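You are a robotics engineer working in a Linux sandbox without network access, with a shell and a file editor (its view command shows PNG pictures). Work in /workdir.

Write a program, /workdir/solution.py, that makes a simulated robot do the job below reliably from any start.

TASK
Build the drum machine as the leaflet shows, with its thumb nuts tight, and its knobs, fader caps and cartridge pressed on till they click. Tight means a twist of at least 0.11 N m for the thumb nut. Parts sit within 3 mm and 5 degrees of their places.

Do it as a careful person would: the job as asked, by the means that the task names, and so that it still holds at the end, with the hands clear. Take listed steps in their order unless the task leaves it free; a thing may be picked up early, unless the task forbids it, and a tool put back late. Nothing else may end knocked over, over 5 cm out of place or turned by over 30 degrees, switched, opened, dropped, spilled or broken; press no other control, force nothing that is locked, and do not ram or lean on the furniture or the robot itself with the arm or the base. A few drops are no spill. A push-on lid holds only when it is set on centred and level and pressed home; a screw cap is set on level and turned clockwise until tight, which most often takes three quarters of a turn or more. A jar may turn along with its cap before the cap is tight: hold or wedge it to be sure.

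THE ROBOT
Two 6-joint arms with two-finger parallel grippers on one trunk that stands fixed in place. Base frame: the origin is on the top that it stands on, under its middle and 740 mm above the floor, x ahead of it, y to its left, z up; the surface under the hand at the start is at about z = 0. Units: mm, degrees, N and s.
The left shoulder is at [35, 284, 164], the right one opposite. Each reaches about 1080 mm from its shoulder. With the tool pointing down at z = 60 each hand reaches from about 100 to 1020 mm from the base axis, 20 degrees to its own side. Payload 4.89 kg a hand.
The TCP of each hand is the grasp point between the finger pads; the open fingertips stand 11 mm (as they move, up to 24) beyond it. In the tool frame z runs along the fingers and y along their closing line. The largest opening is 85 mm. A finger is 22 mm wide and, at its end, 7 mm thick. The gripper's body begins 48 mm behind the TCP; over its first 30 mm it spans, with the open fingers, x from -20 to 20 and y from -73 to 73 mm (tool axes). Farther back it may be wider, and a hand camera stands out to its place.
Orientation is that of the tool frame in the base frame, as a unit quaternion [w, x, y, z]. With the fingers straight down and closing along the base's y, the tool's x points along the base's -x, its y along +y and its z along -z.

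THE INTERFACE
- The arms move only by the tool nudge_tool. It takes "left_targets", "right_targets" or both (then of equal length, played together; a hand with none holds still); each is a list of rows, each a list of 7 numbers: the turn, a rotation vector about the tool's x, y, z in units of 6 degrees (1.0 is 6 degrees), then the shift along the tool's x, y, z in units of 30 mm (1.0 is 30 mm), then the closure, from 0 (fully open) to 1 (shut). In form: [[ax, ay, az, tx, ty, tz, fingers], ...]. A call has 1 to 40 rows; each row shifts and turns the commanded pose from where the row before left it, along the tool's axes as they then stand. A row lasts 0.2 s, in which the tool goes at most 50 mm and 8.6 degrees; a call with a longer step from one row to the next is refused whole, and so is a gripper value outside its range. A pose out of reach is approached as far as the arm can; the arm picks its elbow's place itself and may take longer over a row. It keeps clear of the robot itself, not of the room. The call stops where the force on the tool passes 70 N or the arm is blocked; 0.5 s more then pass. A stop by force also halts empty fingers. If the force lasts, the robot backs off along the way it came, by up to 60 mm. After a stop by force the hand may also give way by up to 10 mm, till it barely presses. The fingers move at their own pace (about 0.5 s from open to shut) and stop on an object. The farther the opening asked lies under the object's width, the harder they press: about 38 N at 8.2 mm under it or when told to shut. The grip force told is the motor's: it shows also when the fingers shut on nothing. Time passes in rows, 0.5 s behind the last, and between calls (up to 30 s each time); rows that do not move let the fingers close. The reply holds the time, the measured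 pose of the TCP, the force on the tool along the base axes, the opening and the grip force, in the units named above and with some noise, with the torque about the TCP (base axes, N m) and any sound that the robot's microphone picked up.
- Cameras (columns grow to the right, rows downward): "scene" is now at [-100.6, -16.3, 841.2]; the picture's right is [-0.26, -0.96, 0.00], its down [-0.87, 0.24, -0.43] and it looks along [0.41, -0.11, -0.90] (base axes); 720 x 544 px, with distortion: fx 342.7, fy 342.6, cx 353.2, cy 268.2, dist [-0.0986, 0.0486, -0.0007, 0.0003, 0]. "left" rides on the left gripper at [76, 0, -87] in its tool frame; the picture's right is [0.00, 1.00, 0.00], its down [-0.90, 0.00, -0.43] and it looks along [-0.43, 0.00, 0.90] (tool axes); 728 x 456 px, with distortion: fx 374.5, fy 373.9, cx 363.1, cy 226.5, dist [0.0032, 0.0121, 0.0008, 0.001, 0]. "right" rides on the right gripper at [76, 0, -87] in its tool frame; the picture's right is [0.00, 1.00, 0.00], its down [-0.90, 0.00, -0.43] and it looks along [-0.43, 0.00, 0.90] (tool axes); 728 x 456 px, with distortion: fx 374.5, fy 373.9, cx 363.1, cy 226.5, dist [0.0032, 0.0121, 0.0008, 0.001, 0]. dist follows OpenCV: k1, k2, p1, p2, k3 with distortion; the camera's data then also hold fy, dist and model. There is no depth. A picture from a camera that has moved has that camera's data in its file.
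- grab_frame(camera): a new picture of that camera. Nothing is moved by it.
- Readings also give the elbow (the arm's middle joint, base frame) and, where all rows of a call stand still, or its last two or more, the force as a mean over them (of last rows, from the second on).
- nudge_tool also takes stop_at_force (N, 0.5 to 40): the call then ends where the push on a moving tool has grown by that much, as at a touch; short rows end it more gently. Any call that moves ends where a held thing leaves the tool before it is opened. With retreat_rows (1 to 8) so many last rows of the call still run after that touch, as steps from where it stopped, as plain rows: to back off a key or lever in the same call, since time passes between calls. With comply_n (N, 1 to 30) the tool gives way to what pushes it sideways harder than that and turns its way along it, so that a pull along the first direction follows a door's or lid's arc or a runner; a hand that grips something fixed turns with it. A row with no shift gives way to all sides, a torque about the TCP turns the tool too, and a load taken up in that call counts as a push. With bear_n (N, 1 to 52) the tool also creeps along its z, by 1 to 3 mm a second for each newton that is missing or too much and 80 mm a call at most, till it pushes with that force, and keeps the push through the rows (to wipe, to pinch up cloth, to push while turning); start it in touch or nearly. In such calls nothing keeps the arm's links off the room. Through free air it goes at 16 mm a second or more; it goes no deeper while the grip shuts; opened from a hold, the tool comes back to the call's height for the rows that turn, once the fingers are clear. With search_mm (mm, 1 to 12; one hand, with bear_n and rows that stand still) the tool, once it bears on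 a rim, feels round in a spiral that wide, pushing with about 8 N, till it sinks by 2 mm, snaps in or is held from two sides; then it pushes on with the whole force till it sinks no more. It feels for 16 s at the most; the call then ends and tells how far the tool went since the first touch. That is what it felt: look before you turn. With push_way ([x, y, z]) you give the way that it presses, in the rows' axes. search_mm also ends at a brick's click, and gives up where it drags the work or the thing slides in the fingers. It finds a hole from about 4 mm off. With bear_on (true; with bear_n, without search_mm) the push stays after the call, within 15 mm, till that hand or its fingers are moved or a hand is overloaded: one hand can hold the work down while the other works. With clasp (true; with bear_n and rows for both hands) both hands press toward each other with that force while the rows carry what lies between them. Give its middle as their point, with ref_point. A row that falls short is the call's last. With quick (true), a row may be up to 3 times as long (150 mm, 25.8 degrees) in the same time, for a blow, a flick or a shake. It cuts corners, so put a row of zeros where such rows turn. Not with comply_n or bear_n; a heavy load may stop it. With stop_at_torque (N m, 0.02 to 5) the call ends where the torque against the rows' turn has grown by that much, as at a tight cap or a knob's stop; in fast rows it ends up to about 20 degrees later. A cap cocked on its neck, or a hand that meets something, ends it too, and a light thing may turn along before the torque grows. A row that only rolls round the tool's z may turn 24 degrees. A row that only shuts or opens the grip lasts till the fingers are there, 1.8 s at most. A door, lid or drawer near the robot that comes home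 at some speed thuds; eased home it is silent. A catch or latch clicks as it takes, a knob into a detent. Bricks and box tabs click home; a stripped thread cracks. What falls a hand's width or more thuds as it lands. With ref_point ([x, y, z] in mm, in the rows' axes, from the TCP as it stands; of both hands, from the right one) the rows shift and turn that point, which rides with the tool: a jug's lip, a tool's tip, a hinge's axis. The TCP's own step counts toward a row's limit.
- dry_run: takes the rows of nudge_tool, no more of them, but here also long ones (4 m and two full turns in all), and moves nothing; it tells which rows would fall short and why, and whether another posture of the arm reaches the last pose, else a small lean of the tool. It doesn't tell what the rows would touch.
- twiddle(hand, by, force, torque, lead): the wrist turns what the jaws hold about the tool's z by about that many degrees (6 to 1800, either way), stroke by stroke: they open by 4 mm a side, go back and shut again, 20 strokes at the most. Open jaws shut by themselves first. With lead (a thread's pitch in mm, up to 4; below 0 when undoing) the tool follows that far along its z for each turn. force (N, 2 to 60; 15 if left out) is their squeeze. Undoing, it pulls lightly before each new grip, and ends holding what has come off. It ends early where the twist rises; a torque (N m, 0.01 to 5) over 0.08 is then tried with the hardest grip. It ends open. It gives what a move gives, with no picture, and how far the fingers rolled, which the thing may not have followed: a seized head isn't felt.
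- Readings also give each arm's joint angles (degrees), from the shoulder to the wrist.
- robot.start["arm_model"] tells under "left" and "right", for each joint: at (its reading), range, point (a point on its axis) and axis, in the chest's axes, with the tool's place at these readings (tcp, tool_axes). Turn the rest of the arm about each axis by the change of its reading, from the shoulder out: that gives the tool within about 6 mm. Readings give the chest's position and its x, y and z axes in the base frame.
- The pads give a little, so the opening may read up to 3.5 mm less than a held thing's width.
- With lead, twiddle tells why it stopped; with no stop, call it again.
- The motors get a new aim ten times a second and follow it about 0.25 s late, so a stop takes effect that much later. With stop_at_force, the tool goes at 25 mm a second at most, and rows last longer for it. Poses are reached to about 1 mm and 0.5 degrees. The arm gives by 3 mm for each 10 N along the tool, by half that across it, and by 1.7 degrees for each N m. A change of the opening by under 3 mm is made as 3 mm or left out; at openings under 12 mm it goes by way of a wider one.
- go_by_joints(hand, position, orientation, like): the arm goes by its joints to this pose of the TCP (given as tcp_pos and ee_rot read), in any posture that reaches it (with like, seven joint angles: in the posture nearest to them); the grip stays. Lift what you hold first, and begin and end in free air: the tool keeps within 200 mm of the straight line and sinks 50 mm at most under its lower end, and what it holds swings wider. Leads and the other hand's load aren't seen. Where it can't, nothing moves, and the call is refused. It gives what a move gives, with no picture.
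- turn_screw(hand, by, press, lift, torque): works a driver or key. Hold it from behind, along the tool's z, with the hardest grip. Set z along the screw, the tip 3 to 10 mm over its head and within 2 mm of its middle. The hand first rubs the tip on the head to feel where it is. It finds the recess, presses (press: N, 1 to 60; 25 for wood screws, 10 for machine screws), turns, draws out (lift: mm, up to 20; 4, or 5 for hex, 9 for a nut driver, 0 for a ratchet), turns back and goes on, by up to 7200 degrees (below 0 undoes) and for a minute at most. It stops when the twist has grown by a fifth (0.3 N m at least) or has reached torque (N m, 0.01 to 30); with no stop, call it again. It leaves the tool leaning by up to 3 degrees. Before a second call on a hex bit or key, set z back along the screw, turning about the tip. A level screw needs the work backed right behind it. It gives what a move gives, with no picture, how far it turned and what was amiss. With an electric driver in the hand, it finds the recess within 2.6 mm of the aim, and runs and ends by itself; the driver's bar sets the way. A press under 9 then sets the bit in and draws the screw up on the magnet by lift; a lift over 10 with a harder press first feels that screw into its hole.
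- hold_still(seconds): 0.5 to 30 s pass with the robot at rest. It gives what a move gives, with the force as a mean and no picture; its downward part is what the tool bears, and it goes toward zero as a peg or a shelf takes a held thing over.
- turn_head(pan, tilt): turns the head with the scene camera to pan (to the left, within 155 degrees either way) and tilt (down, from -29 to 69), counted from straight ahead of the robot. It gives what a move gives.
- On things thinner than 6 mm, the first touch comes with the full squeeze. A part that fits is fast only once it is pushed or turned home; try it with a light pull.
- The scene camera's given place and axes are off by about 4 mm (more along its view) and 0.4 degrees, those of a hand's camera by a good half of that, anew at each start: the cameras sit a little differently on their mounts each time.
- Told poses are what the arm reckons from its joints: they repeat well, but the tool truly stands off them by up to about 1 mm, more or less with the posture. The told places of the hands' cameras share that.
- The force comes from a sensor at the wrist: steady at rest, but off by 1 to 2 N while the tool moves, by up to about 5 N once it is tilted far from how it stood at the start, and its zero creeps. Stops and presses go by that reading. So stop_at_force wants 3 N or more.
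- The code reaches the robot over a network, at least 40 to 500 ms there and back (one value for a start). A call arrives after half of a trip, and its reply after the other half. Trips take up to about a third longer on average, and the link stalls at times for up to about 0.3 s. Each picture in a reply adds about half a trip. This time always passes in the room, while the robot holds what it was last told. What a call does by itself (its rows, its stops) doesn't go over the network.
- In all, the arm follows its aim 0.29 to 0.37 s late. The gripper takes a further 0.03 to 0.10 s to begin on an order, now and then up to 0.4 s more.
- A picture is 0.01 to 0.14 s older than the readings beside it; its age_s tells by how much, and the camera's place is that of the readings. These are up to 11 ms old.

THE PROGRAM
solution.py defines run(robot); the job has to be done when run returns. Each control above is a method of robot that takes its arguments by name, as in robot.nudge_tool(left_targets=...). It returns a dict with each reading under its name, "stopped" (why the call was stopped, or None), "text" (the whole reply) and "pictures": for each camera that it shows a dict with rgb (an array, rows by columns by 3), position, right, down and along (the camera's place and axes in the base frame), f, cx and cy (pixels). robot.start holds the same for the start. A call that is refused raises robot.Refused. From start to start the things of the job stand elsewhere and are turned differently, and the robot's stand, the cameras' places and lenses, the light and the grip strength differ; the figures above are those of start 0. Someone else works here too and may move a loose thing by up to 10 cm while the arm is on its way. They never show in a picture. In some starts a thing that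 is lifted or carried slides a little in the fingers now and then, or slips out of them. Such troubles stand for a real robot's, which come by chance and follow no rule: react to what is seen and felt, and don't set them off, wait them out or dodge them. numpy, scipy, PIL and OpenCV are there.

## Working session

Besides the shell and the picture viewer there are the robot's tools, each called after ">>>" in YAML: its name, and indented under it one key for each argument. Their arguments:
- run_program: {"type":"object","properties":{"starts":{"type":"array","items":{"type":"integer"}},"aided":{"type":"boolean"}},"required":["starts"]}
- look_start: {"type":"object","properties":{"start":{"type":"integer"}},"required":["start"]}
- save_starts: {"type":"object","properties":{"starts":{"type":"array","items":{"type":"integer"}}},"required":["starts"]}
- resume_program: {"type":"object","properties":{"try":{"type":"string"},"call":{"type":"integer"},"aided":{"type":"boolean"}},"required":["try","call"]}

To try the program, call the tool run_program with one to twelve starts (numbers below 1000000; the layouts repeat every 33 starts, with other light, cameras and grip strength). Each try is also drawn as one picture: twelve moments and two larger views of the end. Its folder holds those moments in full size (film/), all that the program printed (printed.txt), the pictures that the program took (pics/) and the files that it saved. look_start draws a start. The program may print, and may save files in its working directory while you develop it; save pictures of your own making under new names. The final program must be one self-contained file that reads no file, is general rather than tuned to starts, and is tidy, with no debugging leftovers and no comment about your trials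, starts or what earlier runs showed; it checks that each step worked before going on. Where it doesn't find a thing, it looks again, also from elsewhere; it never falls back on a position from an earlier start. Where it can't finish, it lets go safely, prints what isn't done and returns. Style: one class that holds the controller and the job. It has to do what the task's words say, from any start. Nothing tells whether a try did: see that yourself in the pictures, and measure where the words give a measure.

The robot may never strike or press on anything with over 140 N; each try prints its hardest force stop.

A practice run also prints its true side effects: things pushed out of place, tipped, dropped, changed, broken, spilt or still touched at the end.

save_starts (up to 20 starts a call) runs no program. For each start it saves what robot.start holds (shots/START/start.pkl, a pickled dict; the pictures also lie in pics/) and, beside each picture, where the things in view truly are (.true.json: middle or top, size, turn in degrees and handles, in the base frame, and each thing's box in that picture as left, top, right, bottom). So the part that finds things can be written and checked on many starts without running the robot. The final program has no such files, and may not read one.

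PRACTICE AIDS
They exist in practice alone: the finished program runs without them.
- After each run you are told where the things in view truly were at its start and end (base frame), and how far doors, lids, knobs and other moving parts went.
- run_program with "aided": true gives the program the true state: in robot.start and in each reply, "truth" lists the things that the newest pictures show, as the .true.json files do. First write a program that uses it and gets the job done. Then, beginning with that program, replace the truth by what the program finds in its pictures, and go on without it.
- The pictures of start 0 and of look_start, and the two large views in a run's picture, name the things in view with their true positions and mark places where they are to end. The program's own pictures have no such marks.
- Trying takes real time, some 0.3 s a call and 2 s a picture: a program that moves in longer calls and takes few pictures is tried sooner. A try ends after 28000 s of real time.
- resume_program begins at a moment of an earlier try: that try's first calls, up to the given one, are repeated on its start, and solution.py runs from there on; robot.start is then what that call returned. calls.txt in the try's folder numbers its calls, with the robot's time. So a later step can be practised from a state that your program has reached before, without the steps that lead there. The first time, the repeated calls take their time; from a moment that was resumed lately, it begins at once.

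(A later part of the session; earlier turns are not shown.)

```bash
cd /workdir; ls; ls runs | tail -20; wc -l src/*.py; for k in 4 5 6 7 8 9 10 11; do echo "== $k"; grep -E '^ *!|END' runs/025_start$k/log.txt | cut -c1-220; done
```

```text
__pycache__
build.sh
dev.py
e.py
e1.py
e2.py
e3.py
ev.pkl
ev.py
fing.pkl
fitlib.py
geo.py
lib0.py
lib1.py
m1.py
m2.py
m3.py
m4.py
m5.py
m6.py
m7.py
m7b.py
mock.py
mounts.pkl
pics
runs
shots
solution.py
src
src_v1
start0
sub.py
t1.py
t10.py
t11.py
t12.py
t13.py
t14.py
t15.py
t16.py
t17.py
t18.py
t19.py
t2.py
t20.py
t21.py
t22.py
t23.py
t24.py
t25.py
t26.py
t27.py
t3.py
t4.py
t5.py
t6.py
t7.py
t8.py
t9.py
view
016_start3
017_start3
018_start3
019_start3
020_start3
021_start3
022_start3
023_start3
024_start0
024_start1
024_start12
024_start2
025_start10
025_start11
025_start4
025_start5
025_start6
025_start7
025_start8
025_start9
  167 src/a_geom.py
   59 src/b_body.py
  241 src/c_see.py
  162 src/d_kit.py
  326 src/e_room.py
  230 src/f_robot.py
  376 src/g_job.py
   96 src/x_debug.py
 1657 total
== 4
  !case #17 True [ 309.1 -251.5    1.2   -0.    -0.   -90.3] [ 313.  -248.4    3.1    0.    -0.   -90.2]
  !case #31 True [ 314.9 -250.6    3.3   -0.    -0.   -90.1] [ 312.4 -250.     0.2   -0.    -0.   -90.1]
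  !case #188 True [ 311.8 -249.4   -0.6   -0.     0.   -90.1] [ 315.7 -252.2    0.8   -0.    -0.1  -90.3]
  !case #192 True [ 315.1 -252.6    0.2   -0.1   -0.1  -90.3] [ 310.3 -247.5    0.7   -0.     0.1  -90.3]
  !case #194 True [ 310.3 -247.5    0.7   -0.     0.1  -90.3] [ 315.1 -247.4    0.4    0.1    0.1  -90.2]
  !lay_panel #212 False [ 304.2  -13.    -0.4   -0.2    0.1 -105.6]
  !case #215 False [ 311.8 -249.6    0.1   -0.1   -0.   -90.3] [ 311.8 -249.6    0.1   -0.1   -0.   -90.3]
  !take_panel FAILED #215
  !case #217 False [ 311.8 -249.6    0.1   -0.1   -0.   -90.3] [ 311.8 -249.6    0.1   -0.1   -0.   -90.3]
  !scout #217 right [440 -40   0]
  !case #220 False [ 311.8 -249.6    0.1   -0.1   -0.   -90.3] [ 311.8 -249.6    0.1   -0.1   -0.   -90.3]
  !scout #220 left [440 120  40]
  !case #223 False [ 311.8 -249.6    0.1   -0.1   -0.   -90.3] [ 311.8 -249.6    0.1   -0.1   -0.   -90.3]
  !scout #223 right [ 430 -400  -30]
  !case #226 False [ 311.8 -249.6    0.1   -0.1   -0.   -90.3] [ 311.8 -249.6    0.1   -0.1   -0.   -90.3]
  !scout #226 left [380 300   0]
  !case #229 True [ 311.8 -249.6    0.1   -0.1   -0.   -90.3] [ 310.9 -210.8    1.    -0.    -0.   -77.2]
  !scout #229 right [ 330 -120   90]
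  !lay_panel #248 False [ 334.7  -91.4   -0.7   -0.2   -0.1 -119.4]
  !case #250 False [ 309.7 -209.2    0.3   -0.    -0.   -77.1] [ 309.7 -209.2    0.3   -0.    -0.   -77.1]
  !take_panel FAILED #250
  !case #252 False [ 309.7 -209.2    0.3   -0.    -0.   -77.1] [ 309.7 -209.2    0.3   -0.    -0.   -77.1]
  !scout #252 right [440 -40   0]
  !case #255 False [ 309.7 -209.2    0.3   -0.    -0.   -77.1] [ 309.7 -209.2    0.3   -0.    -0.   -77.1]
  !scout #255 left [440 120  40]
  !case #258 False [ 309.7 -209.2    0.3   -0.    -0.   -77.1] [ 309.7 -209.2    0.3   -0.    -0.   -77.1]
  !scout #258 right [ 430 -400  -30]
  !case #261 False [ 309.7 -209.2    0.3   -0.    -0.   -77.1] [ 309.7 -209.2    0.3   -0.    -0.   -77.1]
  !scout #261 left [380 300   0]
  !case #264 False [ 309.7 -209.2    0.3   -0.    -0.   -77.1] [ 309.7 -209.2    0.3   -0.    -0.   -77.1]
  !scout #264 right [ 330 -120   90]
  !case #267 False [ 309.7 -209.2    0.3   -0.    -0.   -77.1] [ 309.7 -209.2    0.3   -0.    -0.   -77.1]
  !scout #267 left [300  60 -90]
  !case #270 False [ 309.7 -209.2    0.3   -0.    -0.   -77.1] [ 309.7 -209.2    0.3   -0.    -0.   -77.1]
  !scout #270 right [ 300 -700  -90]
  !case #273 False [ 309.7 -209.2    0.3   -0.    -0.   -77.1] [ 309.7 -209.2    0.3   -0.    -0.   -77.1]
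  !scout #273 left [240  20   0]
  !case #276 True [ 309.7 -209.2    0.3   -0.    -0.   -77.1] [ 313.9 -294.4   -0.2   -0.1   -0.  -105.4]
  !scout #276 right [ 240 -120    0]
  !lay_panel #294 False [269.7  51.1  -0.6  -0.2   0.  -89.4]
  !case #296 False [ 315.5 -293.3    0.2   -0.    -0.  -105.4] [ 315.5 -293.3    0.2   -0.    -0.  -105.4]
  !take_panel FAILED #296
END #297 t=676
== 5
  !case #17 True [ 322.2 -300.3    0.3   -0.     0.   -90.7] [ 318.4 -300.3   -2.6   -0.     0.   -90.5]
  !LOST #89 0.0 [495.9  69.5  41.8  -0.2   0.  -78.8]
  !take FAILED #91 40.0 seen True [496.6  68.7   0.    0.    0.   11.2]
  !take FAILED #93 40.0 seen False [496.6  68.7   0.    0.    0.   11.2]
END #499 t=1723
== 6
  !case #19 True [ 313.5 -118.3   -1.8   -0.     0.1  -88. ] [ 317.5 -117.7   -1.4   -0.1   -0.   -88. ]
  !case #21 True [ 317.5 -117.7   -1.4   -0.1   -0.   -88. ] [ 316.8 -113.6   -1.7   -0.     0.   -87.9]
  !LOST #28 0.0 [110.7 109.   41.7   0.1   0.1 109.2]
  !take FAILED #30 40.0 seen True [110.7 109.    0.    0.    0.   19.3]
  !take FAILED #32 40.0 seen False [110.7 109.    0.    0.    0.   19.3]
  !case #54 True [ 315.5 -113.3    1.3    0.     0.2  -88.4] [ 317.9 -116.8    1.9    0.1    0.   -88.4]
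  !#290 nudge r  [26.1, 295.9, 276.2] F [-0.8, 4.0, -1.0] w 32.0 stopped in row 18 (left hand): the arm was blocked (arm near the other arm); the commanded pose is now the measured one {' reach, approached as far as the 
  !fly FAILED #290 right [ 22.9 297.1 140.    0.  -36.   50.1] [ 26.1 295.9 276.2  -0.4 -35.8  49.7]
  !fly FAILED #292 right [ 22.9 297.1 140.    0.  -36.   50.1] [ 23.4 296.8 246.1  -0.1 -36.2  50.2]
  !take FAILED #293 32.0 seen False [ 31.3 307.2   0.    0.    0.    0.1]
  !fly FAILED #295 left [276.6 447.1 607.5  -0.   -0.    0. ] [ 62.9 208.  607.7   0.   -0.    0. ]
  !fly FAILED #297 right [ 22.9 297.1 140.    0.  -36.   50.1] [ 22.3 297.4 261.6   0.2 -35.7  50.1]
  !fly FAILED #299 right [ 22.9 297.1 140.    0.  -36.   50.1] [ 23.1 297.  258.9  -0.3 -36.   50.3]
  !take FAILED #300 32.0 seen False [ 31.3 307.2   0.    0.    0.    0.1]
  !fly FAILED #302 left [276.6 447.1 607.5  -0.   -0.    0. ] [ 63.8 207.8 607.5   0.   -0.    0. ]
  !fly FAILED #304 right [ 22.9 297.1 140.    0.  -36.   50.1] [ 23.1 297.  261.7   0.1 -35.8  50.1]
  !fly FAILED #306 right [ 22.9 297.1 140.    0.  -36.   50.1] [ 22.9 296.7 262.    0.6 -36.2  49.7]
  !take FAILED #306 32.0 seen False [ 31.3 307.2   0.    0.    0.    0.1]
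  !fly FAILED #308 left [276.6 447.1 607.5  -0.   -0.    0. ] [ 64.1 208.7 607.6   0.   -0.    0. ]
  !fly FAILED #310 right [ 22.9 297.1 140.    0.  -36.   50.1] [ 22.4 297.4 262.8  -0.3 -36.   50.3]
  !fly FAILED #312 right [ 22.9 297.1 140.    0.  -36.   50.1] [ 22.9 297.  260.9  -0.3 -36.   50.3]
  !take FAILED #312 32.0 seen False [ 31.3 307.2   0.    0.    0.    0.1]
  !fly FAILED #314 left [276.6 447.1 607.5  -0.   -0.    0. ] [ 64.1 208.7 607.6   0.   -0.    0. ]
  !fly FAILED #316 right [ 22.9 297.1 140.    0.  -36.   50.1] [ 23.  297.  261.1   0.2 -35.9  50.4]
  !fly FAILED #318 right [ 22.9 297.1 140.    0.  -36.   50.1] [ 22.9 297.1 260.8   0.2 -36.   49.9]
  !take FAILED #318 32.0 seen False [ 31.3 307.2   0.    0.    0.    0.1]
  !fly FAILED #320 left [276.6 447.1 607.5  -0.   -0.    0. ] [ 64.1 208.7 607.6   0.   -0.    0. ]
  !fly FAILED #322 right [ 22.9 297.1 140.    0.  -36.   50.1] [ 22.8 297.1 260.9  -0.4 -36.1  50.2]
  !fly FAILED #324 right [ 22.9 297.1 140.    0.  -36.   50.1] [ 22.8 296.8 261.8   0.2 -35.9  50.4]
  !take FAILED #324 32.0 seen False [ 31.3 307.2   0.    0.    0.    0.1]
  !fly FAILED #326 left [276.6 447.1 607.5  -0.   -0.    0. ] [ 64.1 208.7 607.6   0.   -0.    0. ]
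  !fly FAILED #328 right [ 22.9 297.1 140.    0.  -36.   50.1] [ 23.  296.7 260.5   0.2 -36.   49.9]
  !fly FAILED #330 right [ 22.9 297.1 140.    0.  -36.   50.1] [ 22.7 296.8 260.9  -0.4 -36.1  50.3]
  !take FAILED #330 32.0 seen False [ 31.3 307.2   0.    0.    0.    0.1]
  !fly FAILED #332 left [276.6 447.1 607.5  -0.   -0.    0. ] [ 64.1 208.7 607.6   0.   -0.    0. ]
  !fly FAILED #334 right [ 22.9 297.1 140.    0.  -36.   50.1] [ 22.7 296.8 261.4   0.2 -35.8  49.9]
  !fly FAILED #336 right [ 22.9 297.1 140.    0.  -36.   50.1] [ 23.  297.7 260.9  -0.3 -36.3  50.1]
  !take FAILED #336 32.0 seen False [ 31.3 307.2   0.    0.    0.    0.1]
  !fly FAILED #338 left [276.6 447.1 607.5  -0.   -0.    0. ] [ 64.1 208.7 607.6   0.   -0.    0. ]
  !fly FAILED #340 right [ 22.9 297.1 140.    0.  -36.   50.1] [ 22.7 296.5 260.9   0.3 -36.1  50.3]
  !fly FAILED #342 right [ 22.9 297.1 140.    0.  -36.   50.1] [ 22.6 297.4 261.3  -0.3 -35.9  50.2]
  !take FAILED #342 32.0 seen False [ 31.3 307.2   0.    0.    0.    0.1]
  !fly FAILED #344 left [276.6 447.1 607.5  -0.   -0.    0. ] [ 64.1 208.7 607.6   0.   -0.    0. ]
  !fly FAILED #346 right [ 22.9 297.1 140.    0.  -36.   50.1] [ 23.  297.1 261.    0.4 -36.   49.8]
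  !fly FAILED #348 right [ 22.9 297.1 140.    0.  -36.   50.1] [ 22.8 296.4 260.5  -0.2 -36.2  50.1]
  !take FAILED #348 32.0 seen False [ 31.3 307.2   0.    0.    0.    0.1]
  !fly FAILED #350 left [276.6 447.1 607.5  -0.   -0.    0. ] [ 64.1 208.7 607.6   0.   -0.    0. ]
  !fly FAILED #352 right [ 22.9 297.1 140.    0.  -36.   50.1] [ 23.1 297.6 262.1   0.1 -35.8  50.3]
  !fly FAILED #354 right [ 22.9 297.1 140.    0.  -36.   50.1] [ 22.8 296.5 260.6  -0.3 -36.1  50.1]
  !take FAILED #354 32.0 seen False [ 31.3 307.2   0.    0.    0.    0.1]
  !fly FAILED #356 left [276.6 447.1 607.5  -0.   -0.    0. ] [ 64.1 208.7 607.6   0.   -0.    0. ]
  !fly FAILED #358 right [ 22.9 297.1 140.    0.  -36.   50.1] [ 22.8 297.4 260.9   0.3 -35.9  50.3]
  !fly FAILED #360 right [ 22.9 297.1 140.    0.  -36.   50.1] [ 22.7 297.  261.3   0.2 -35.9  49.8]
  !take FAILED #360 32.0 seen False [ 31.3 307.2   0.    0.    0.    0.1]
END #360 t=1047
== 7
  !case #17 True [ 325.9 -244.1    3.6   -0.    -0.   -92.4] [ 324.3 -242.9   -0.4    0.     0.   -92.7]
  !take FAILED #414 36.0 seen True [ 450.4 -175.9    7.    90.    -0.    86.3]
END #522 t=1653
== 8
  !case #17 True [ 313.  -203.7    1.7    0.     0.   -89.8] [ 311.  -200.8   -1.    -0.1   -0.   -89.9]
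  !case #186 True [ 312.  -200.4   -0.6    0.    -0.1  -89.8] [ 315.7 -199.3    4.     0.     0.1  -89.8]
END #483 t=1586
== 9
  !case #17 True [ 324.4 -212.5    6.     0.     0.1  -91.1] [ 324.5 -215.    -2.6    0.     0.1  -91.2]
  !case #170 True [ 323.5 -215.3   -0.    -0.    -0.   -91.1] [ 321.6 -215.5    6.4   -0.     0.1  -91.1]
  !case #184 True [ 324.1 -216.4    5.7   -0.1   -0.   -91.1] [ 323.2 -215.     0.6   -0.1    0.2  -91.1]
  !LOST #211 10.1 [ 407.8 -478.2  105.    -1.5    0.2  -62.3]
  !lay_panel #213 False [347.2 -14.2   0.1   0.1   0.  -59.4]
  !take_panel FAILED #217
  !take FAILED #241 31.7 seen True [427.3 102.2   0.    0.    0.    0.2]
END #503 t=1663
== 10
  !case #17 True [ 261.9 -147.9   -4.9    0.    -0.1  -90.2] [ 263.1 -153.3   -2.5    0.     0.1  -90.2]
  !case #19 True [ 263.1 -153.3   -2.5    0.     0.1  -90.2] [ 266.4 -150.    -1.8   -0.     0.   -90.2]
  !case #21 True [ 266.4 -150.    -1.8   -0.     0.   -90.2] [ 263.3 -146.8   -2.1   -0.     0.   -90.2]
  !case #23 True [ 263.3 -146.8   -2.1   -0.     0.   -90.2] [ 259.8 -150.    -2.1    0.    -0.   -90.2]
  !case #46 True [ 262.6 -150.2   -0.1    0.     0.   -90.2] [ 260.7 -148.3   -5.4    0.     0.   -90.2]
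  !case #62 True [ 261.5 -152.1   -5.     0.1    0.1  -90.2] [ 262.8 -150.1   -0.1   -0.     0.   -90.2]
  !fly FAILED #97 left [  71.7 -201.8  140.    -0.    -0.   -64.4] [  68.2 -151.2  320.    -0.1    0.4  -56.5]
  !fly FAILED #99 left [  71.7 -201.8  140.    -0.    -0.   -64.4] [  68.2 -151.2  320.    -0.1    0.4  -56.5]
  !take FAILED #99 39.9 seen False [  71.7 -201.8    0.     0.     0.    25.6]
  !fly FAILED #101 left [  71.7 -201.8  140.    -0.    -0.   -64.4] [  68.2 -151.2  320.     0.1    0.3  -56.5]
  !fly FAILED #103 left [  71.7 -201.8  140.    -0.    -0.   -64.4] [  68.2 -151.2  320.    -0.1    0.4  -56.5]
  !take FAILED #103 39.9 seen False [  71.7 -201.8    0.     0.     0.    25.6]
  !fly FAILED #105 left [  71.7 -201.8  140.    -0.    -0.   -64.4] [  68.2 -151.2  320.    -0.1    0.4  -56.5]
  !fly FAILED #107 left [  71.7 -201.8  140.    -0.    -0.   -64.4] [  68.2 -151.2  320.     0.1    0.3  -56.5]
  !take FAILED #107 39.9 seen False [  71.7 -201.8    0.     0.     0.    25.6]
  !fly FAILED #109 left [  71.7 -201.8  140.    -0.    -0.   -64.4] [  68.2 -151.2  320.    -0.1    0.4  -56.5]
  !fly FAILED #111 left [  71.7 -201.8  140.    -0.    -0.   -64.4] [  68.2 -151.2  320.    -0.1    0.4  -56.5]
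  !take FAILED #111 39.9 seen False [  71.7 -201.8    0.     0.     0.    25.6]
  !fly FAILED #113 left [  71.7 -201.8  140.    -0.    -0.   -64.4] [  68.2 -151.2  320.    -0.1    0.4  -56.5]
  !fly FAILED #115 left [  71.7 -201.8  140.    -0.    -0.   -64.4] [  68.2 -151.2  320.    -0.1    0.4  -56.5]
  !take FAILED #115 39.9 seen False [  71.7 -201.8    0.     0.     0.    25.6]
  !fly FAILED #117 left [  71.7 -201.8  140.    -0.    -0.   -64.4] [  68.2 -151.2  320.    -0.1    0.4  -56.5]
  !fly FAILED #119 left [  71.7 -201.8  140.    -0.    -0.   -64.4] [  68.2 -151.2  320.    -0.1    0.4  -56.5]
  !take FAILED #119 39.9 seen False [  71.7 -201.8    0.     0.     0.    25.6]
  !fly FAILED #121 left [  71.7 -201.8  140.    -0.    -0.   -64.4] [  68.2 -151.2  320.    -0.1    0.4  -56.5]
  !fly FAILED #123 left [  71.7 -201.8  140.    -0.    -0.   -64.4] [  68.2 -151.2  320.    -0.1    0.4  -56.5]
  !take FAILED #123 39.9 seen False [  71.7 -201.8    0.     0.     0.    25.6]
  !fly FAILED #125 left [  71.7 -201.8  140.    -0.    -0.   -64.4] [  68.2 -151.2  320.     0.1    0.3  -56.5]
  !fly FAILED #127 left [  71.7 -201.8  140.    -0.    -0.   -64.4] [  68.2 -151.2  320.     0.1    0.3  -56.5]
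  !take FAILED #127 39.9 seen False [  71.7 -201.8    0.     0.     0.    25.6]
  !fly FAILED #129 left [  71.7 -201.8  140.    -0.    -0.   -64.4] [  68.2 -151.2  320.     0.1    0.3  -56.5]
  !fly FAILED #131 left [  71.7 -201.8  140.    -0.    -0.   -64.4] [  68.2 -151.2  320.     0.1    0.3  -56.5]
  !take FAILED #131 39.9 seen False [  71.7 -201.8    0.     0.     0.    25.6]
  !fly FAILED #133 left [  71.7 -201.8  140.    -0.    -0.   -64.4] [  68.2 -151.2  320.    -0.1    0.4  -56.5]
  !fly FAILED #135 left [  71.7 -201.8  140.    -0.    -0.   -64.4] [  68.2 -151.2  320.    -0.1    0.4  -56.5]
  !take FAILED #135 39.9 seen False [  71.7 -201.8    0.     0.     0.    25.6]
  !fly FAILED #137 left [  71.7 -201.8  140.    -0.    -0.   -64.4] [  68.2 -151.2  320.    -0.1    0.4  -56.5]
  !fly FAILED #139 left [  71.7 -201.8  140.    -0.    -0.   -64.4] [  68.2 -151.2  320.    -0.1    0.4  -56.5]
  !take FAILED #139 39.9 seen False [  71.7 -201.8    0.     0.     0.    25.6]
  !fly FAILED #141 left [  71.7 -201.8  140.    -0.    -0.   -64.4] [  68.2 -151.2  320.     0.1    0.3  -56.5]
  !fly FAILED #143 left [  71.7 -201.8  140.    -0.    -0.   -64.4] [  68.2 -151.2  320.    -0.1    0.4  -56.5]
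  !take FAILED #143 39.9 seen False [  71.7 -201.8    0.     0.     0.    25.6]
END #143 t=271
== 11
  !LOST #28 0.0 [473.1 -11.4  40.7   0.1   0.1 117.6]
  !take FAILED #30 40.0 seen True [473.9 -11.3   0.    0.    0.   27.7]
  !take FAILED #32 40.0 seen False [473.9 -11.3   0.    0.    0.   27.7]
  !take FAILED #173 40.0 seen False [99.6 36.   0.   0.   0.  51.4]
  !scout #194 right [440 -40   0]
  !scout #197 left [440 120  40]
  !scout #200 right [ 430 -400  -30]
  !scout #204 left [380 300   0]
  !scout #207 right [ 330 -120   90]
  !scout #210 left [300  60 -90]
  !scout #213 right [ 300 -700  -90]
  !scout #216 left [240  20   0]
  !scout #219 right [ 240 -120    0]
  !scout #221 right [ 400 -560    0]
  !scout #223 right [ 400 -270    0]
  !scout #225 right [ 330 -560  -90]
  !scout #228 right [ 250 -190  180]
  !scout #231 left [400 140   0]
  !scout #233 left [250 150 180]
END #233 t=567
```

```bash
cd /workdir; cat src/g_job.py
```

```text
    # ------------------------------------------------------------ carrying a part

    def plan_part(self, part, seat):
        """A plan that takes the part to its seat or, where that is better, first to a free spot on the table."""
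        room, kind = self.room(without=part), part.kind
        idle = [hand for hand in HANDS if self.aim[hand][2, 3] > 500]
        goals = [(goal, 0) for goal in (alike(kind, self.case @ seat) if kind != "cartridge" else [self.case @ seat])]

        def direct(part):
            if kind == "nut":
                return (plan_carry(part, upright_grips(kind, [0]), goals, room, idle, (0, 40, 80, 120, 160))
                        or plan_carry(part, upright_grips(kind, [0]), goals, room, idle, (0, 40)))
            return plan_carry(part, upright_grips(kind), goals, room, idle)

        if lean(part.pose) > 30:
            return plan_standing_up(part, room, idle)
        plan = direct(part)
        if plan is not None:
            plan.seat = inverse(self.case) @ plan.goal
        if plan is None or plan.cost > 20:
            relay = plan_carry(part, upright_grips(kind), set_down_poses(kind, free_spots(room)), room, idle)
            onward = relay and direct(SimpleNamespace(pose=relay.goal, blind=[]))
            if onward:
                relay.cost += onward.cost + 15
                return cheapest([plan, relay])
        return plan

    def take(self, plan):
        """Looks at the part from close by and picks it up; tells whether it is in the hand."""
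        hand, part, opening = plan.hand, plan.part, plan.width + 12
        if hand not in self.mount:
            self.calibrate(hand)
        before = part.pose
        if not self.travel(hand, at_height(before @ plan.grip, CARRY), opening, [before @ plan.grip]):
            return False
        self.take_stock(self.look(hand))
        if not part.seen:
            part.blind.append(apply(self.aim[hand], MOUNT[:3, 3]))
            if len(part.blind) > 3:
                self.forget(part)
            return False
        pick, (distance, angle) = part.pose @ plan.grip, apart(before, part.pose)
        if distance > 8 or angle > 15 or pose_cost(hand, pick, opening, self.room(part)) > plan.pick_cost + 15:
            return False
        self.move(hand, [at_height(pick, CARRY - 25)])
        if self.feel(hand, pick) and self.grasp(plan, part.pose):
            self.forget(part)
        self.rise(hand)
        return self.held is not None

    def forget(self, part):
        self.loose = [other for other in self.loose if other is not part]

    def grasp(self, plan, pose):
        """Shuts the fingers on the thing at this pose; opens them again if it is not between them."""
        opening = self.opening[plan.hand]
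        plan.grip = inverse(pose) @ self.tool(plan.hand)
        plan.grip[:3, 3] -= plan.grip[:3, 1] * (plan.grip[:3, 1] @ plan.grip[:3, 3])
        self.grip(plan.hand, 0)
        self.held = plan
        if not self.holds(plan):
            self.grip(plan.hand, opening)
        return self.held is not None

    def holds(self, plan):
        if not -4 < self.width(plan.hand) - plan.width < 2:
            self.held = None
        return self.held is not None

    def let_go(self, plan):
        self.grip(plan.hand, plan.width + 6)
        self.held = None

    def bring(self, plan, goal):
        """Carries the held part to above goal; tells whether it got there."""
        pose = goal @ plan.grip
        arrived = self.holds(plan) and self.travel(plan.hand, at_height(pose, CARRY), then=[pose])
        return self.holds(plan) and arrived

    def set_down(self, plan, goal=None):
        """Sets the held part on the table: at goal or, if there is none or something is in the way, where it can."""
        hand, part = plan.hand, plan.part
        for _ in range(4):
            if goal is None:
                room = self.room()
                goal = min((pose for pose, _ in set_down_poses(part.kind, free_spots(room), (0, 90))),
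                           key=lambda pose: pose_cost(hand, pose @ plan.grip, plan.width + 6, room))
            pose = goal @ plan.grip
            if self.bring(plan, goal) and self.move(hand, [raised(pose, 65)]):
                self.feel(hand, raised(pose, -1), slack=4)
            if not self.holds(plan):
                break
            if self.tool(hand)[2, 3] < pose[2, 3] + 9:
                self.let_go(plan)
                part.pose, part.scale, part.blind = goal if lean(goal) > 45 else levelled(goal), 0.0, []
                self.loose.append(part)
                break
            self.rise(hand)
            self.clutter |= stamp(placed(goal, SHAPES[part.kind])) > 0
            goal = None
        else:
            raise RuntimeError(f"the {part.colour} {part.kind} could not be set down")
        self.rise(hand)

    # ------------------------------------------------------------ fitting a part

    def hover(self, plan):
        """Brings the held part over its seat and measures the case from there; tells whether that worked."""
        hand = plan.hand
        for _ in range(3):
            before = self.case
            if not self.bring(plan, before @ plan.seat):
                break
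            held = placed(self.tool(hand) @ inverse(plan.grip), SHAPES[plan.part.kind])
            if self.find_case(self.look(hand), held) and max(apart(before, self.case)) < 6:
                return True
            if not self.case_seen:
                self.rise(hand, 300)
                self.find_case(self.look(hand))
            if not self.case_seen or pose_cost(hand, self.case @ plan.seat @ plan.grip, plan.width + 6, self.room()) > 150:
                break
        return False

    def bear(self, hand, force, **options):
        """Presses straight down."""
        way = [float(value) for value in -self.aim[hand][2, :3]]
        self.move(hand, [self.aim[hand]] * 5, bear_n=force, push_way=way, **options)

    def insert(self, plan):
        """Feels the held part into its fit; tells whether it went in."""
        hand, rule, goal = plan.hand, KINDS[plan.part.kind], self.case @ plan.seat @ plan.grip

        def is_down():
            return self.tool(hand)[2, 3] < goal[2, 3] + rule.rest + 2.5

        self.sounds = ""
        self.move(hand, [at_height(goal, CARRY - 20)])
        if not self.line_up(hand, raised(goal, rule.rim + 12)):
            return False
        self.feel(hand, raised(self.aim[hand], -rule.rim - 15), 5, slack=rule.rest + 6)
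        if not self.holds(plan) or (is_down() and not rule.snaps):
            return self.holds(plan)
        self.bear(hand, 25 if rule.snaps else 8, search_mm=3)
        return is_down() or "snap" in self.sounds or "two sides" in (self.reading["stopped"] or "")

    def twiddle(self, hand, turns, **options):
        """Turns a nut clockwise, or back, for as many strokes as one call takes; gives by how many turns."""
        self.listen(self.robot.twiddle(hand=hand, by=360 * turns, lead=float(np.copysign(PITCH, turns)), **options))
        self.aim[hand], self.opening[hand] = self.tool(hand), self.width(hand)
        return abs(float(self.reading.get("fingers rolled", 0))) / 360

    def screw_down(self, plan):
        """Turns the nut on its stud till it is tight; where the fingers slip, a lower twist that is enough will do."""
        hand, turns = plan.hand, 0.0
        self.line_up(hand, at_height(self.tool(hand), (self.case @ plan.seat @ plan.grip)[2, 3] + KINDS["nut"].rest))
        for limit, torque in ((7.2, 0.2), (8.0, 0.16), (8.8, 0.14)):
            while turns < limit - 0.1:
                turns += max(0.3, self.twiddle(hand, min(5.0, limit - turns), torque=torque))
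                if "torque asked" in (self.reading["stopped"] or ""):
                    return True
        return False

    def touch_top(self, plan):
        """Sets the shut fingertips on the part and gives how far its top stands over where it belongs."""
        hand, top = plan.hand, np.vstack(SHAPES[plan.part.kind])[:, 2].max()
        pose = self.aim[hand].copy()
        pose[:3, 3] = apply(self.case @ plan.seat, [0, 0, top]) - tip_reach(0) * pose[:3, 2]
        pose = raised(pose, 11 * np.sin(np.radians(lean(pose))))
        self.move(hand, [at_height(self.aim[hand], pose[2, 3] + 22), raised(pose, 20)], step=15.0)
        self.grip(hand, 0)
        self.feel(hand, raised(pose, -6), 4, slack=8)
        return self.tool(hand)[2, 3] - pose[2, 3]

    def make_fast(self, plan):
        """Lets go of the part and screws or presses it home; gives whether it is home, and how high it stands."""
        kind = plan.part.kind
        self.let_go(plan)
        tight = kind != "nut" or self.screw_down(plan)
        self.let_go(plan)
        excess = self.touch_top(plan)
        if KINDS[kind].snaps and -3 < excess < 9 and (excess > 1 or "snap" not in self.sounds):
            self.bear(plan.hand, 32)
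            excess = self.touch_top(plan)
        return tight and -3 < excess < 2, excess

    def take_off(self, plan, excess):
        """Takes a part that is not home off its fit again; tells whether it is in the hand."""
        hand, pose = plan.hand, raised(self.case @ plan.seat, max(excess, 0))
        self.move(hand, [raised(self.aim[hand], 10)])
        self.travel(hand, at_height(pose @ plan.grip, CARRY), plan.width + 10)
        if self.line_up(hand, pose @ plan.grip) and self.grasp(plan, pose) and plan.part.kind == "nut":
            turns = max(excess, 0) / PITCH
            while turns < 7.5:
                turns += max(0.3, self.twiddle(hand, max(-5.0, turns - 7.6), force=25))
            self.grip(hand, 0)
        self.move(hand, [raised(self.aim[hand], 25)], step=5.0)
        return self.holds(plan)

    def put_on(self, plan):
        """Takes the held part to its seat on the machine and makes it fast; tells whether that worked."""
        for _ in range(3):
            if not self.hover(plan):
                break
            if self.insert(plan):
                home, excess = self.make_fast(plan)
                if home:
                    self.rise(plan.hand)
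                    self.fitted.append(SimpleNamespace(kind=plan.part.kind, colour=plan.part.colour, pose=plan.seat))
                    return True
                self.take_off(plan, excess)
            self.rise(plan.hand)
        if self.holds(plan):
            self.set_down(plan)
        return False

    def fit_part(self, kind, colour, seat):
        def known():
            return [part for part in self.loose if (part.kind, part.colour) == (kind, colour)]

        def best_plan():
            ready = [part for part in known() if part.oriented]
            return (cheapest(self.plan_part(part, seat) for part in ready if lean(part.pose) < 30)
                    or cheapest(self.plan_part(part, seat) for part in ready if lean(part.pose) >= 30))

        last = []
        for _ in range(12):
            self.search("the case", lambda: self.case_seen)
            plan = self.search(f"a {colour} {kind} that a hand can carry", best_plan,
                               [part.pose[:2, 3] for part in known()] + last)
            if self.take(plan):
                if plan.seat is None:
                    self.set_down(plan, plan.goal)
                elif self.put_on(plan):
                    return
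            last = [self.aim[plan.hand][:2, 3]]
        raise RuntimeError(f"the {colour} {kind} did not go on")

    # ------------------------------------------------------------ the panel

    def find_panel(self, view):
        """Measures the loose panel in a view; tells whether that worked."""
        tipping = 0.2 if self.panel[2, 3] < 10 else 2.0
        fit = refind(view, PANEL_EDGES, self.panel, [3, 3, 1.5, tipping, tipping, 1]) or find_loose_panel(view)
        self.panel = fit.pose if fit else None
        return fit is not None

    def panel_in_hand(self, plan):
        """Measures how the held panel hangs in the hand; gives its pose, or None."""
        view = self.look(plan.hand)
        fit = refind(view, moved_edges(inverse(plan.grip), PANEL_EDGES), view.tool, [3, 1, 3, 2, 2, 1])
        if not self.holds(plan) or fit is None:
            return None
        plan.grip = plan.grip @ inverse(fit.pose) @ view.tool
        return view.tool @ inverse(plan.grip)

    def take_panel(self, plan):
        """Measures the case, then the panel, and lifts the panel; tells whether it hangs well in the hand."""
        hand, case, panel = plan.hand, self.case, self.panel
        if hand not in self.mount:
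            self.calibrate(hand)
        if panel[2, 3] < 10 and not (self.travel(hand, at_height(case @ plan.grip, CARRY), 30)
                                     and self.find_case(self.look(hand)) and max(apart(case, self.case)) < 8):
            return False
        if not (self.travel(hand, at_height(panel @ plan.grip, CARRY), 30, [pose @ plan.grip for pose in plan.way])
                and self.find_panel(self.look(hand)) and max(apart(panel, self.panel)) < 8):
            return False
        plan.start = levelled(self.panel) if panel[2, 3] < 10 else self.panel
        self.make_way(hand, [pose @ plan.grip for pose in plan.way], map(panel_body, plan.way))
        self.move(hand, [at_height(plan.start @ plan.grip, CARRY - 15)])
        if self.line_up(hand, plan.start @ plan.grip):
            self.grip(hand, 0)
            self.held = plan
        if self.holds(plan):
            self.move(hand, [raised(self.aim[hand], 12), plan.way[0] @ plan.grip], step=10.0, angle=2.0)
            pose = self.panel_in_hand(plan)
            if pose is not None and lean(pose) < 6:
                return True
        self.put_panel_back(plan)
        return False

    def put_panel_back(self, plan):
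        """Lowers the panel, if it is held, to where it was taken from, and lifts the hand off it."""
        if self.holds(plan):
            self.feel(plan.hand, raised(plan.start @ plan.grip, -1), slack=4)
        self.grip(plan.hand, 30)
        self.held = None
        self.rise(plan.hand)

    def lay_panel(self, plan):
        """Carries the panel to the case and lowers it over the pads and shafts; tells whether it lies home."""
        hand, seat = plan.hand, at_height(levelled(self.case), self.case[2, 3] + PANEL_SEAT)
        way = [*plan.way[:-1], at_height(seat, PANEL_CARRY)]
        arrived = self.move(hand, [pose @ plan.grip for pose in way], step=25.0, angle=5.0)
        for x, y, yaw in ((0, 0, 0), (0, 0, 0), (0, 1, 0), (0, -1, 0), (1, 0, 0), (-1, 0, 0), (0, 0, 0.4), (0, 0, -0.4)):
            if not arrived or self.panel_in_hand(plan) is None:
                break
            self.line_up(hand, seat @ flat(x, y, yaw, 21) @ plan.grip)
            self.feel(hand, raised(self.aim[hand], -25), slack=7)
            pose = self.panel_in_hand(plan)
            if pose is not None and np.abs(apply(inverse(seat) @ pose, PANEL_BLOCKS[0][:4])[:, 2]).max() < 5:
                self.grip(hand, 18)
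                self.held, self.panel = None, pose
                self.rise(hand)
                self.panel_on = self.find_panel(self.look(hand)) and max(apart(seat, self.panel)) < 3
                return self.panel_on
            self.move(hand, [at_height(self.aim[hand], PANEL_CARRY + plan.grip[2, 3])], step=8.0)
        if self.holds(plan):
            nearest = np.argmin([sum(apart(pose @ plan.grip, self.aim[hand])) for pose in way])
            self.move(hand, [pose @ plan.grip for pose in way[nearest::-1]], step=25.0, angle=5.0)
        else:
            self.panel = None
        self.put_panel_back(plan)
        return False

    def fit_panel(self):
        def best_plan():
            if self.panel is None:
                return None
            return plan_panel(self.panel, raised(self.case, PANEL_SEAT), self.room(without=self.panel))

        for _ in range(6):
            self.search("the case", lambda: self.case_seen)
            plan = self.search("the panel, where a hand can carry it,", best_plan)
            if self.take_panel(plan) and self.lay_panel(plan):
                return
        raise RuntimeError("the panel did not go on")

    # ------------------------------------------------------------ the job

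    def survey(self):
        for hand in HANDS:
            back = self.aim[hand].copy()
            back[0, 3], back[2, 3] = min(back[0, 3], 420), 380
            self.move(hand, [back], 0)
        for place in SURVEY:
            self.scout(*place)
        self.search("the case", lambda: self.case_seen)
        self.clutter = other_work(self.bare, self.blocks())

    def steps(self):
        yield "survey", self.survey
        for (x, colour), y in itertools.product(zip(COLUMNS, COLOURS), WELL_ROWS):
            yield f"{colour} pad", functools.partial(self.fit_part, "pad", colour, shift(x, y, BOARD))
        yield "panel", self.fit_panel
        for x, y in STUDS:
            yield "thumb nut", functools.partial(self.fit_part, "nut", "yellow", shift(x, y, 37))
        for x, colour in zip(COLUMNS, COLOURS):
            yield f"{colour} knob", functools.partial(self.fit_part, "knob", colour, shift(x, POT_ROW, 38))
        for x, y in LEVERS:
            yield "fader cap", functools.partial(self.fit_part, "cap", "black", flat(x, y, 90, 38))
        yield "cartridge", functools.partial(self.fit_part, "cartridge", "orange", shift(*SOCKET, 17))

    def clear_away(self):
        """Lowers what is still held till it rests, lets go of it and lifts both hands clear."""
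        if self.held is not None:
            self.feel(self.held.hand, at_height(self.aim[self.held.hand], 0))
            self.let_go(self.held)
        for hand in HANDS:
            self.rise(hand, 260)

    def build(self):
        steps = list(self.steps())
        try:
            while steps:
                steps[0][1]()
                del steps[0]
        except (RuntimeError, self.robot.Refused) as trouble:
            print(f"Stopped: {trouble}. Not done: {', '.join(name for name, _ in steps)}.")
        else:
            print("The drum machine is built.")
        self.clear_away()


def run(robot):
    DrumMachineBuilder(robot).build()
```

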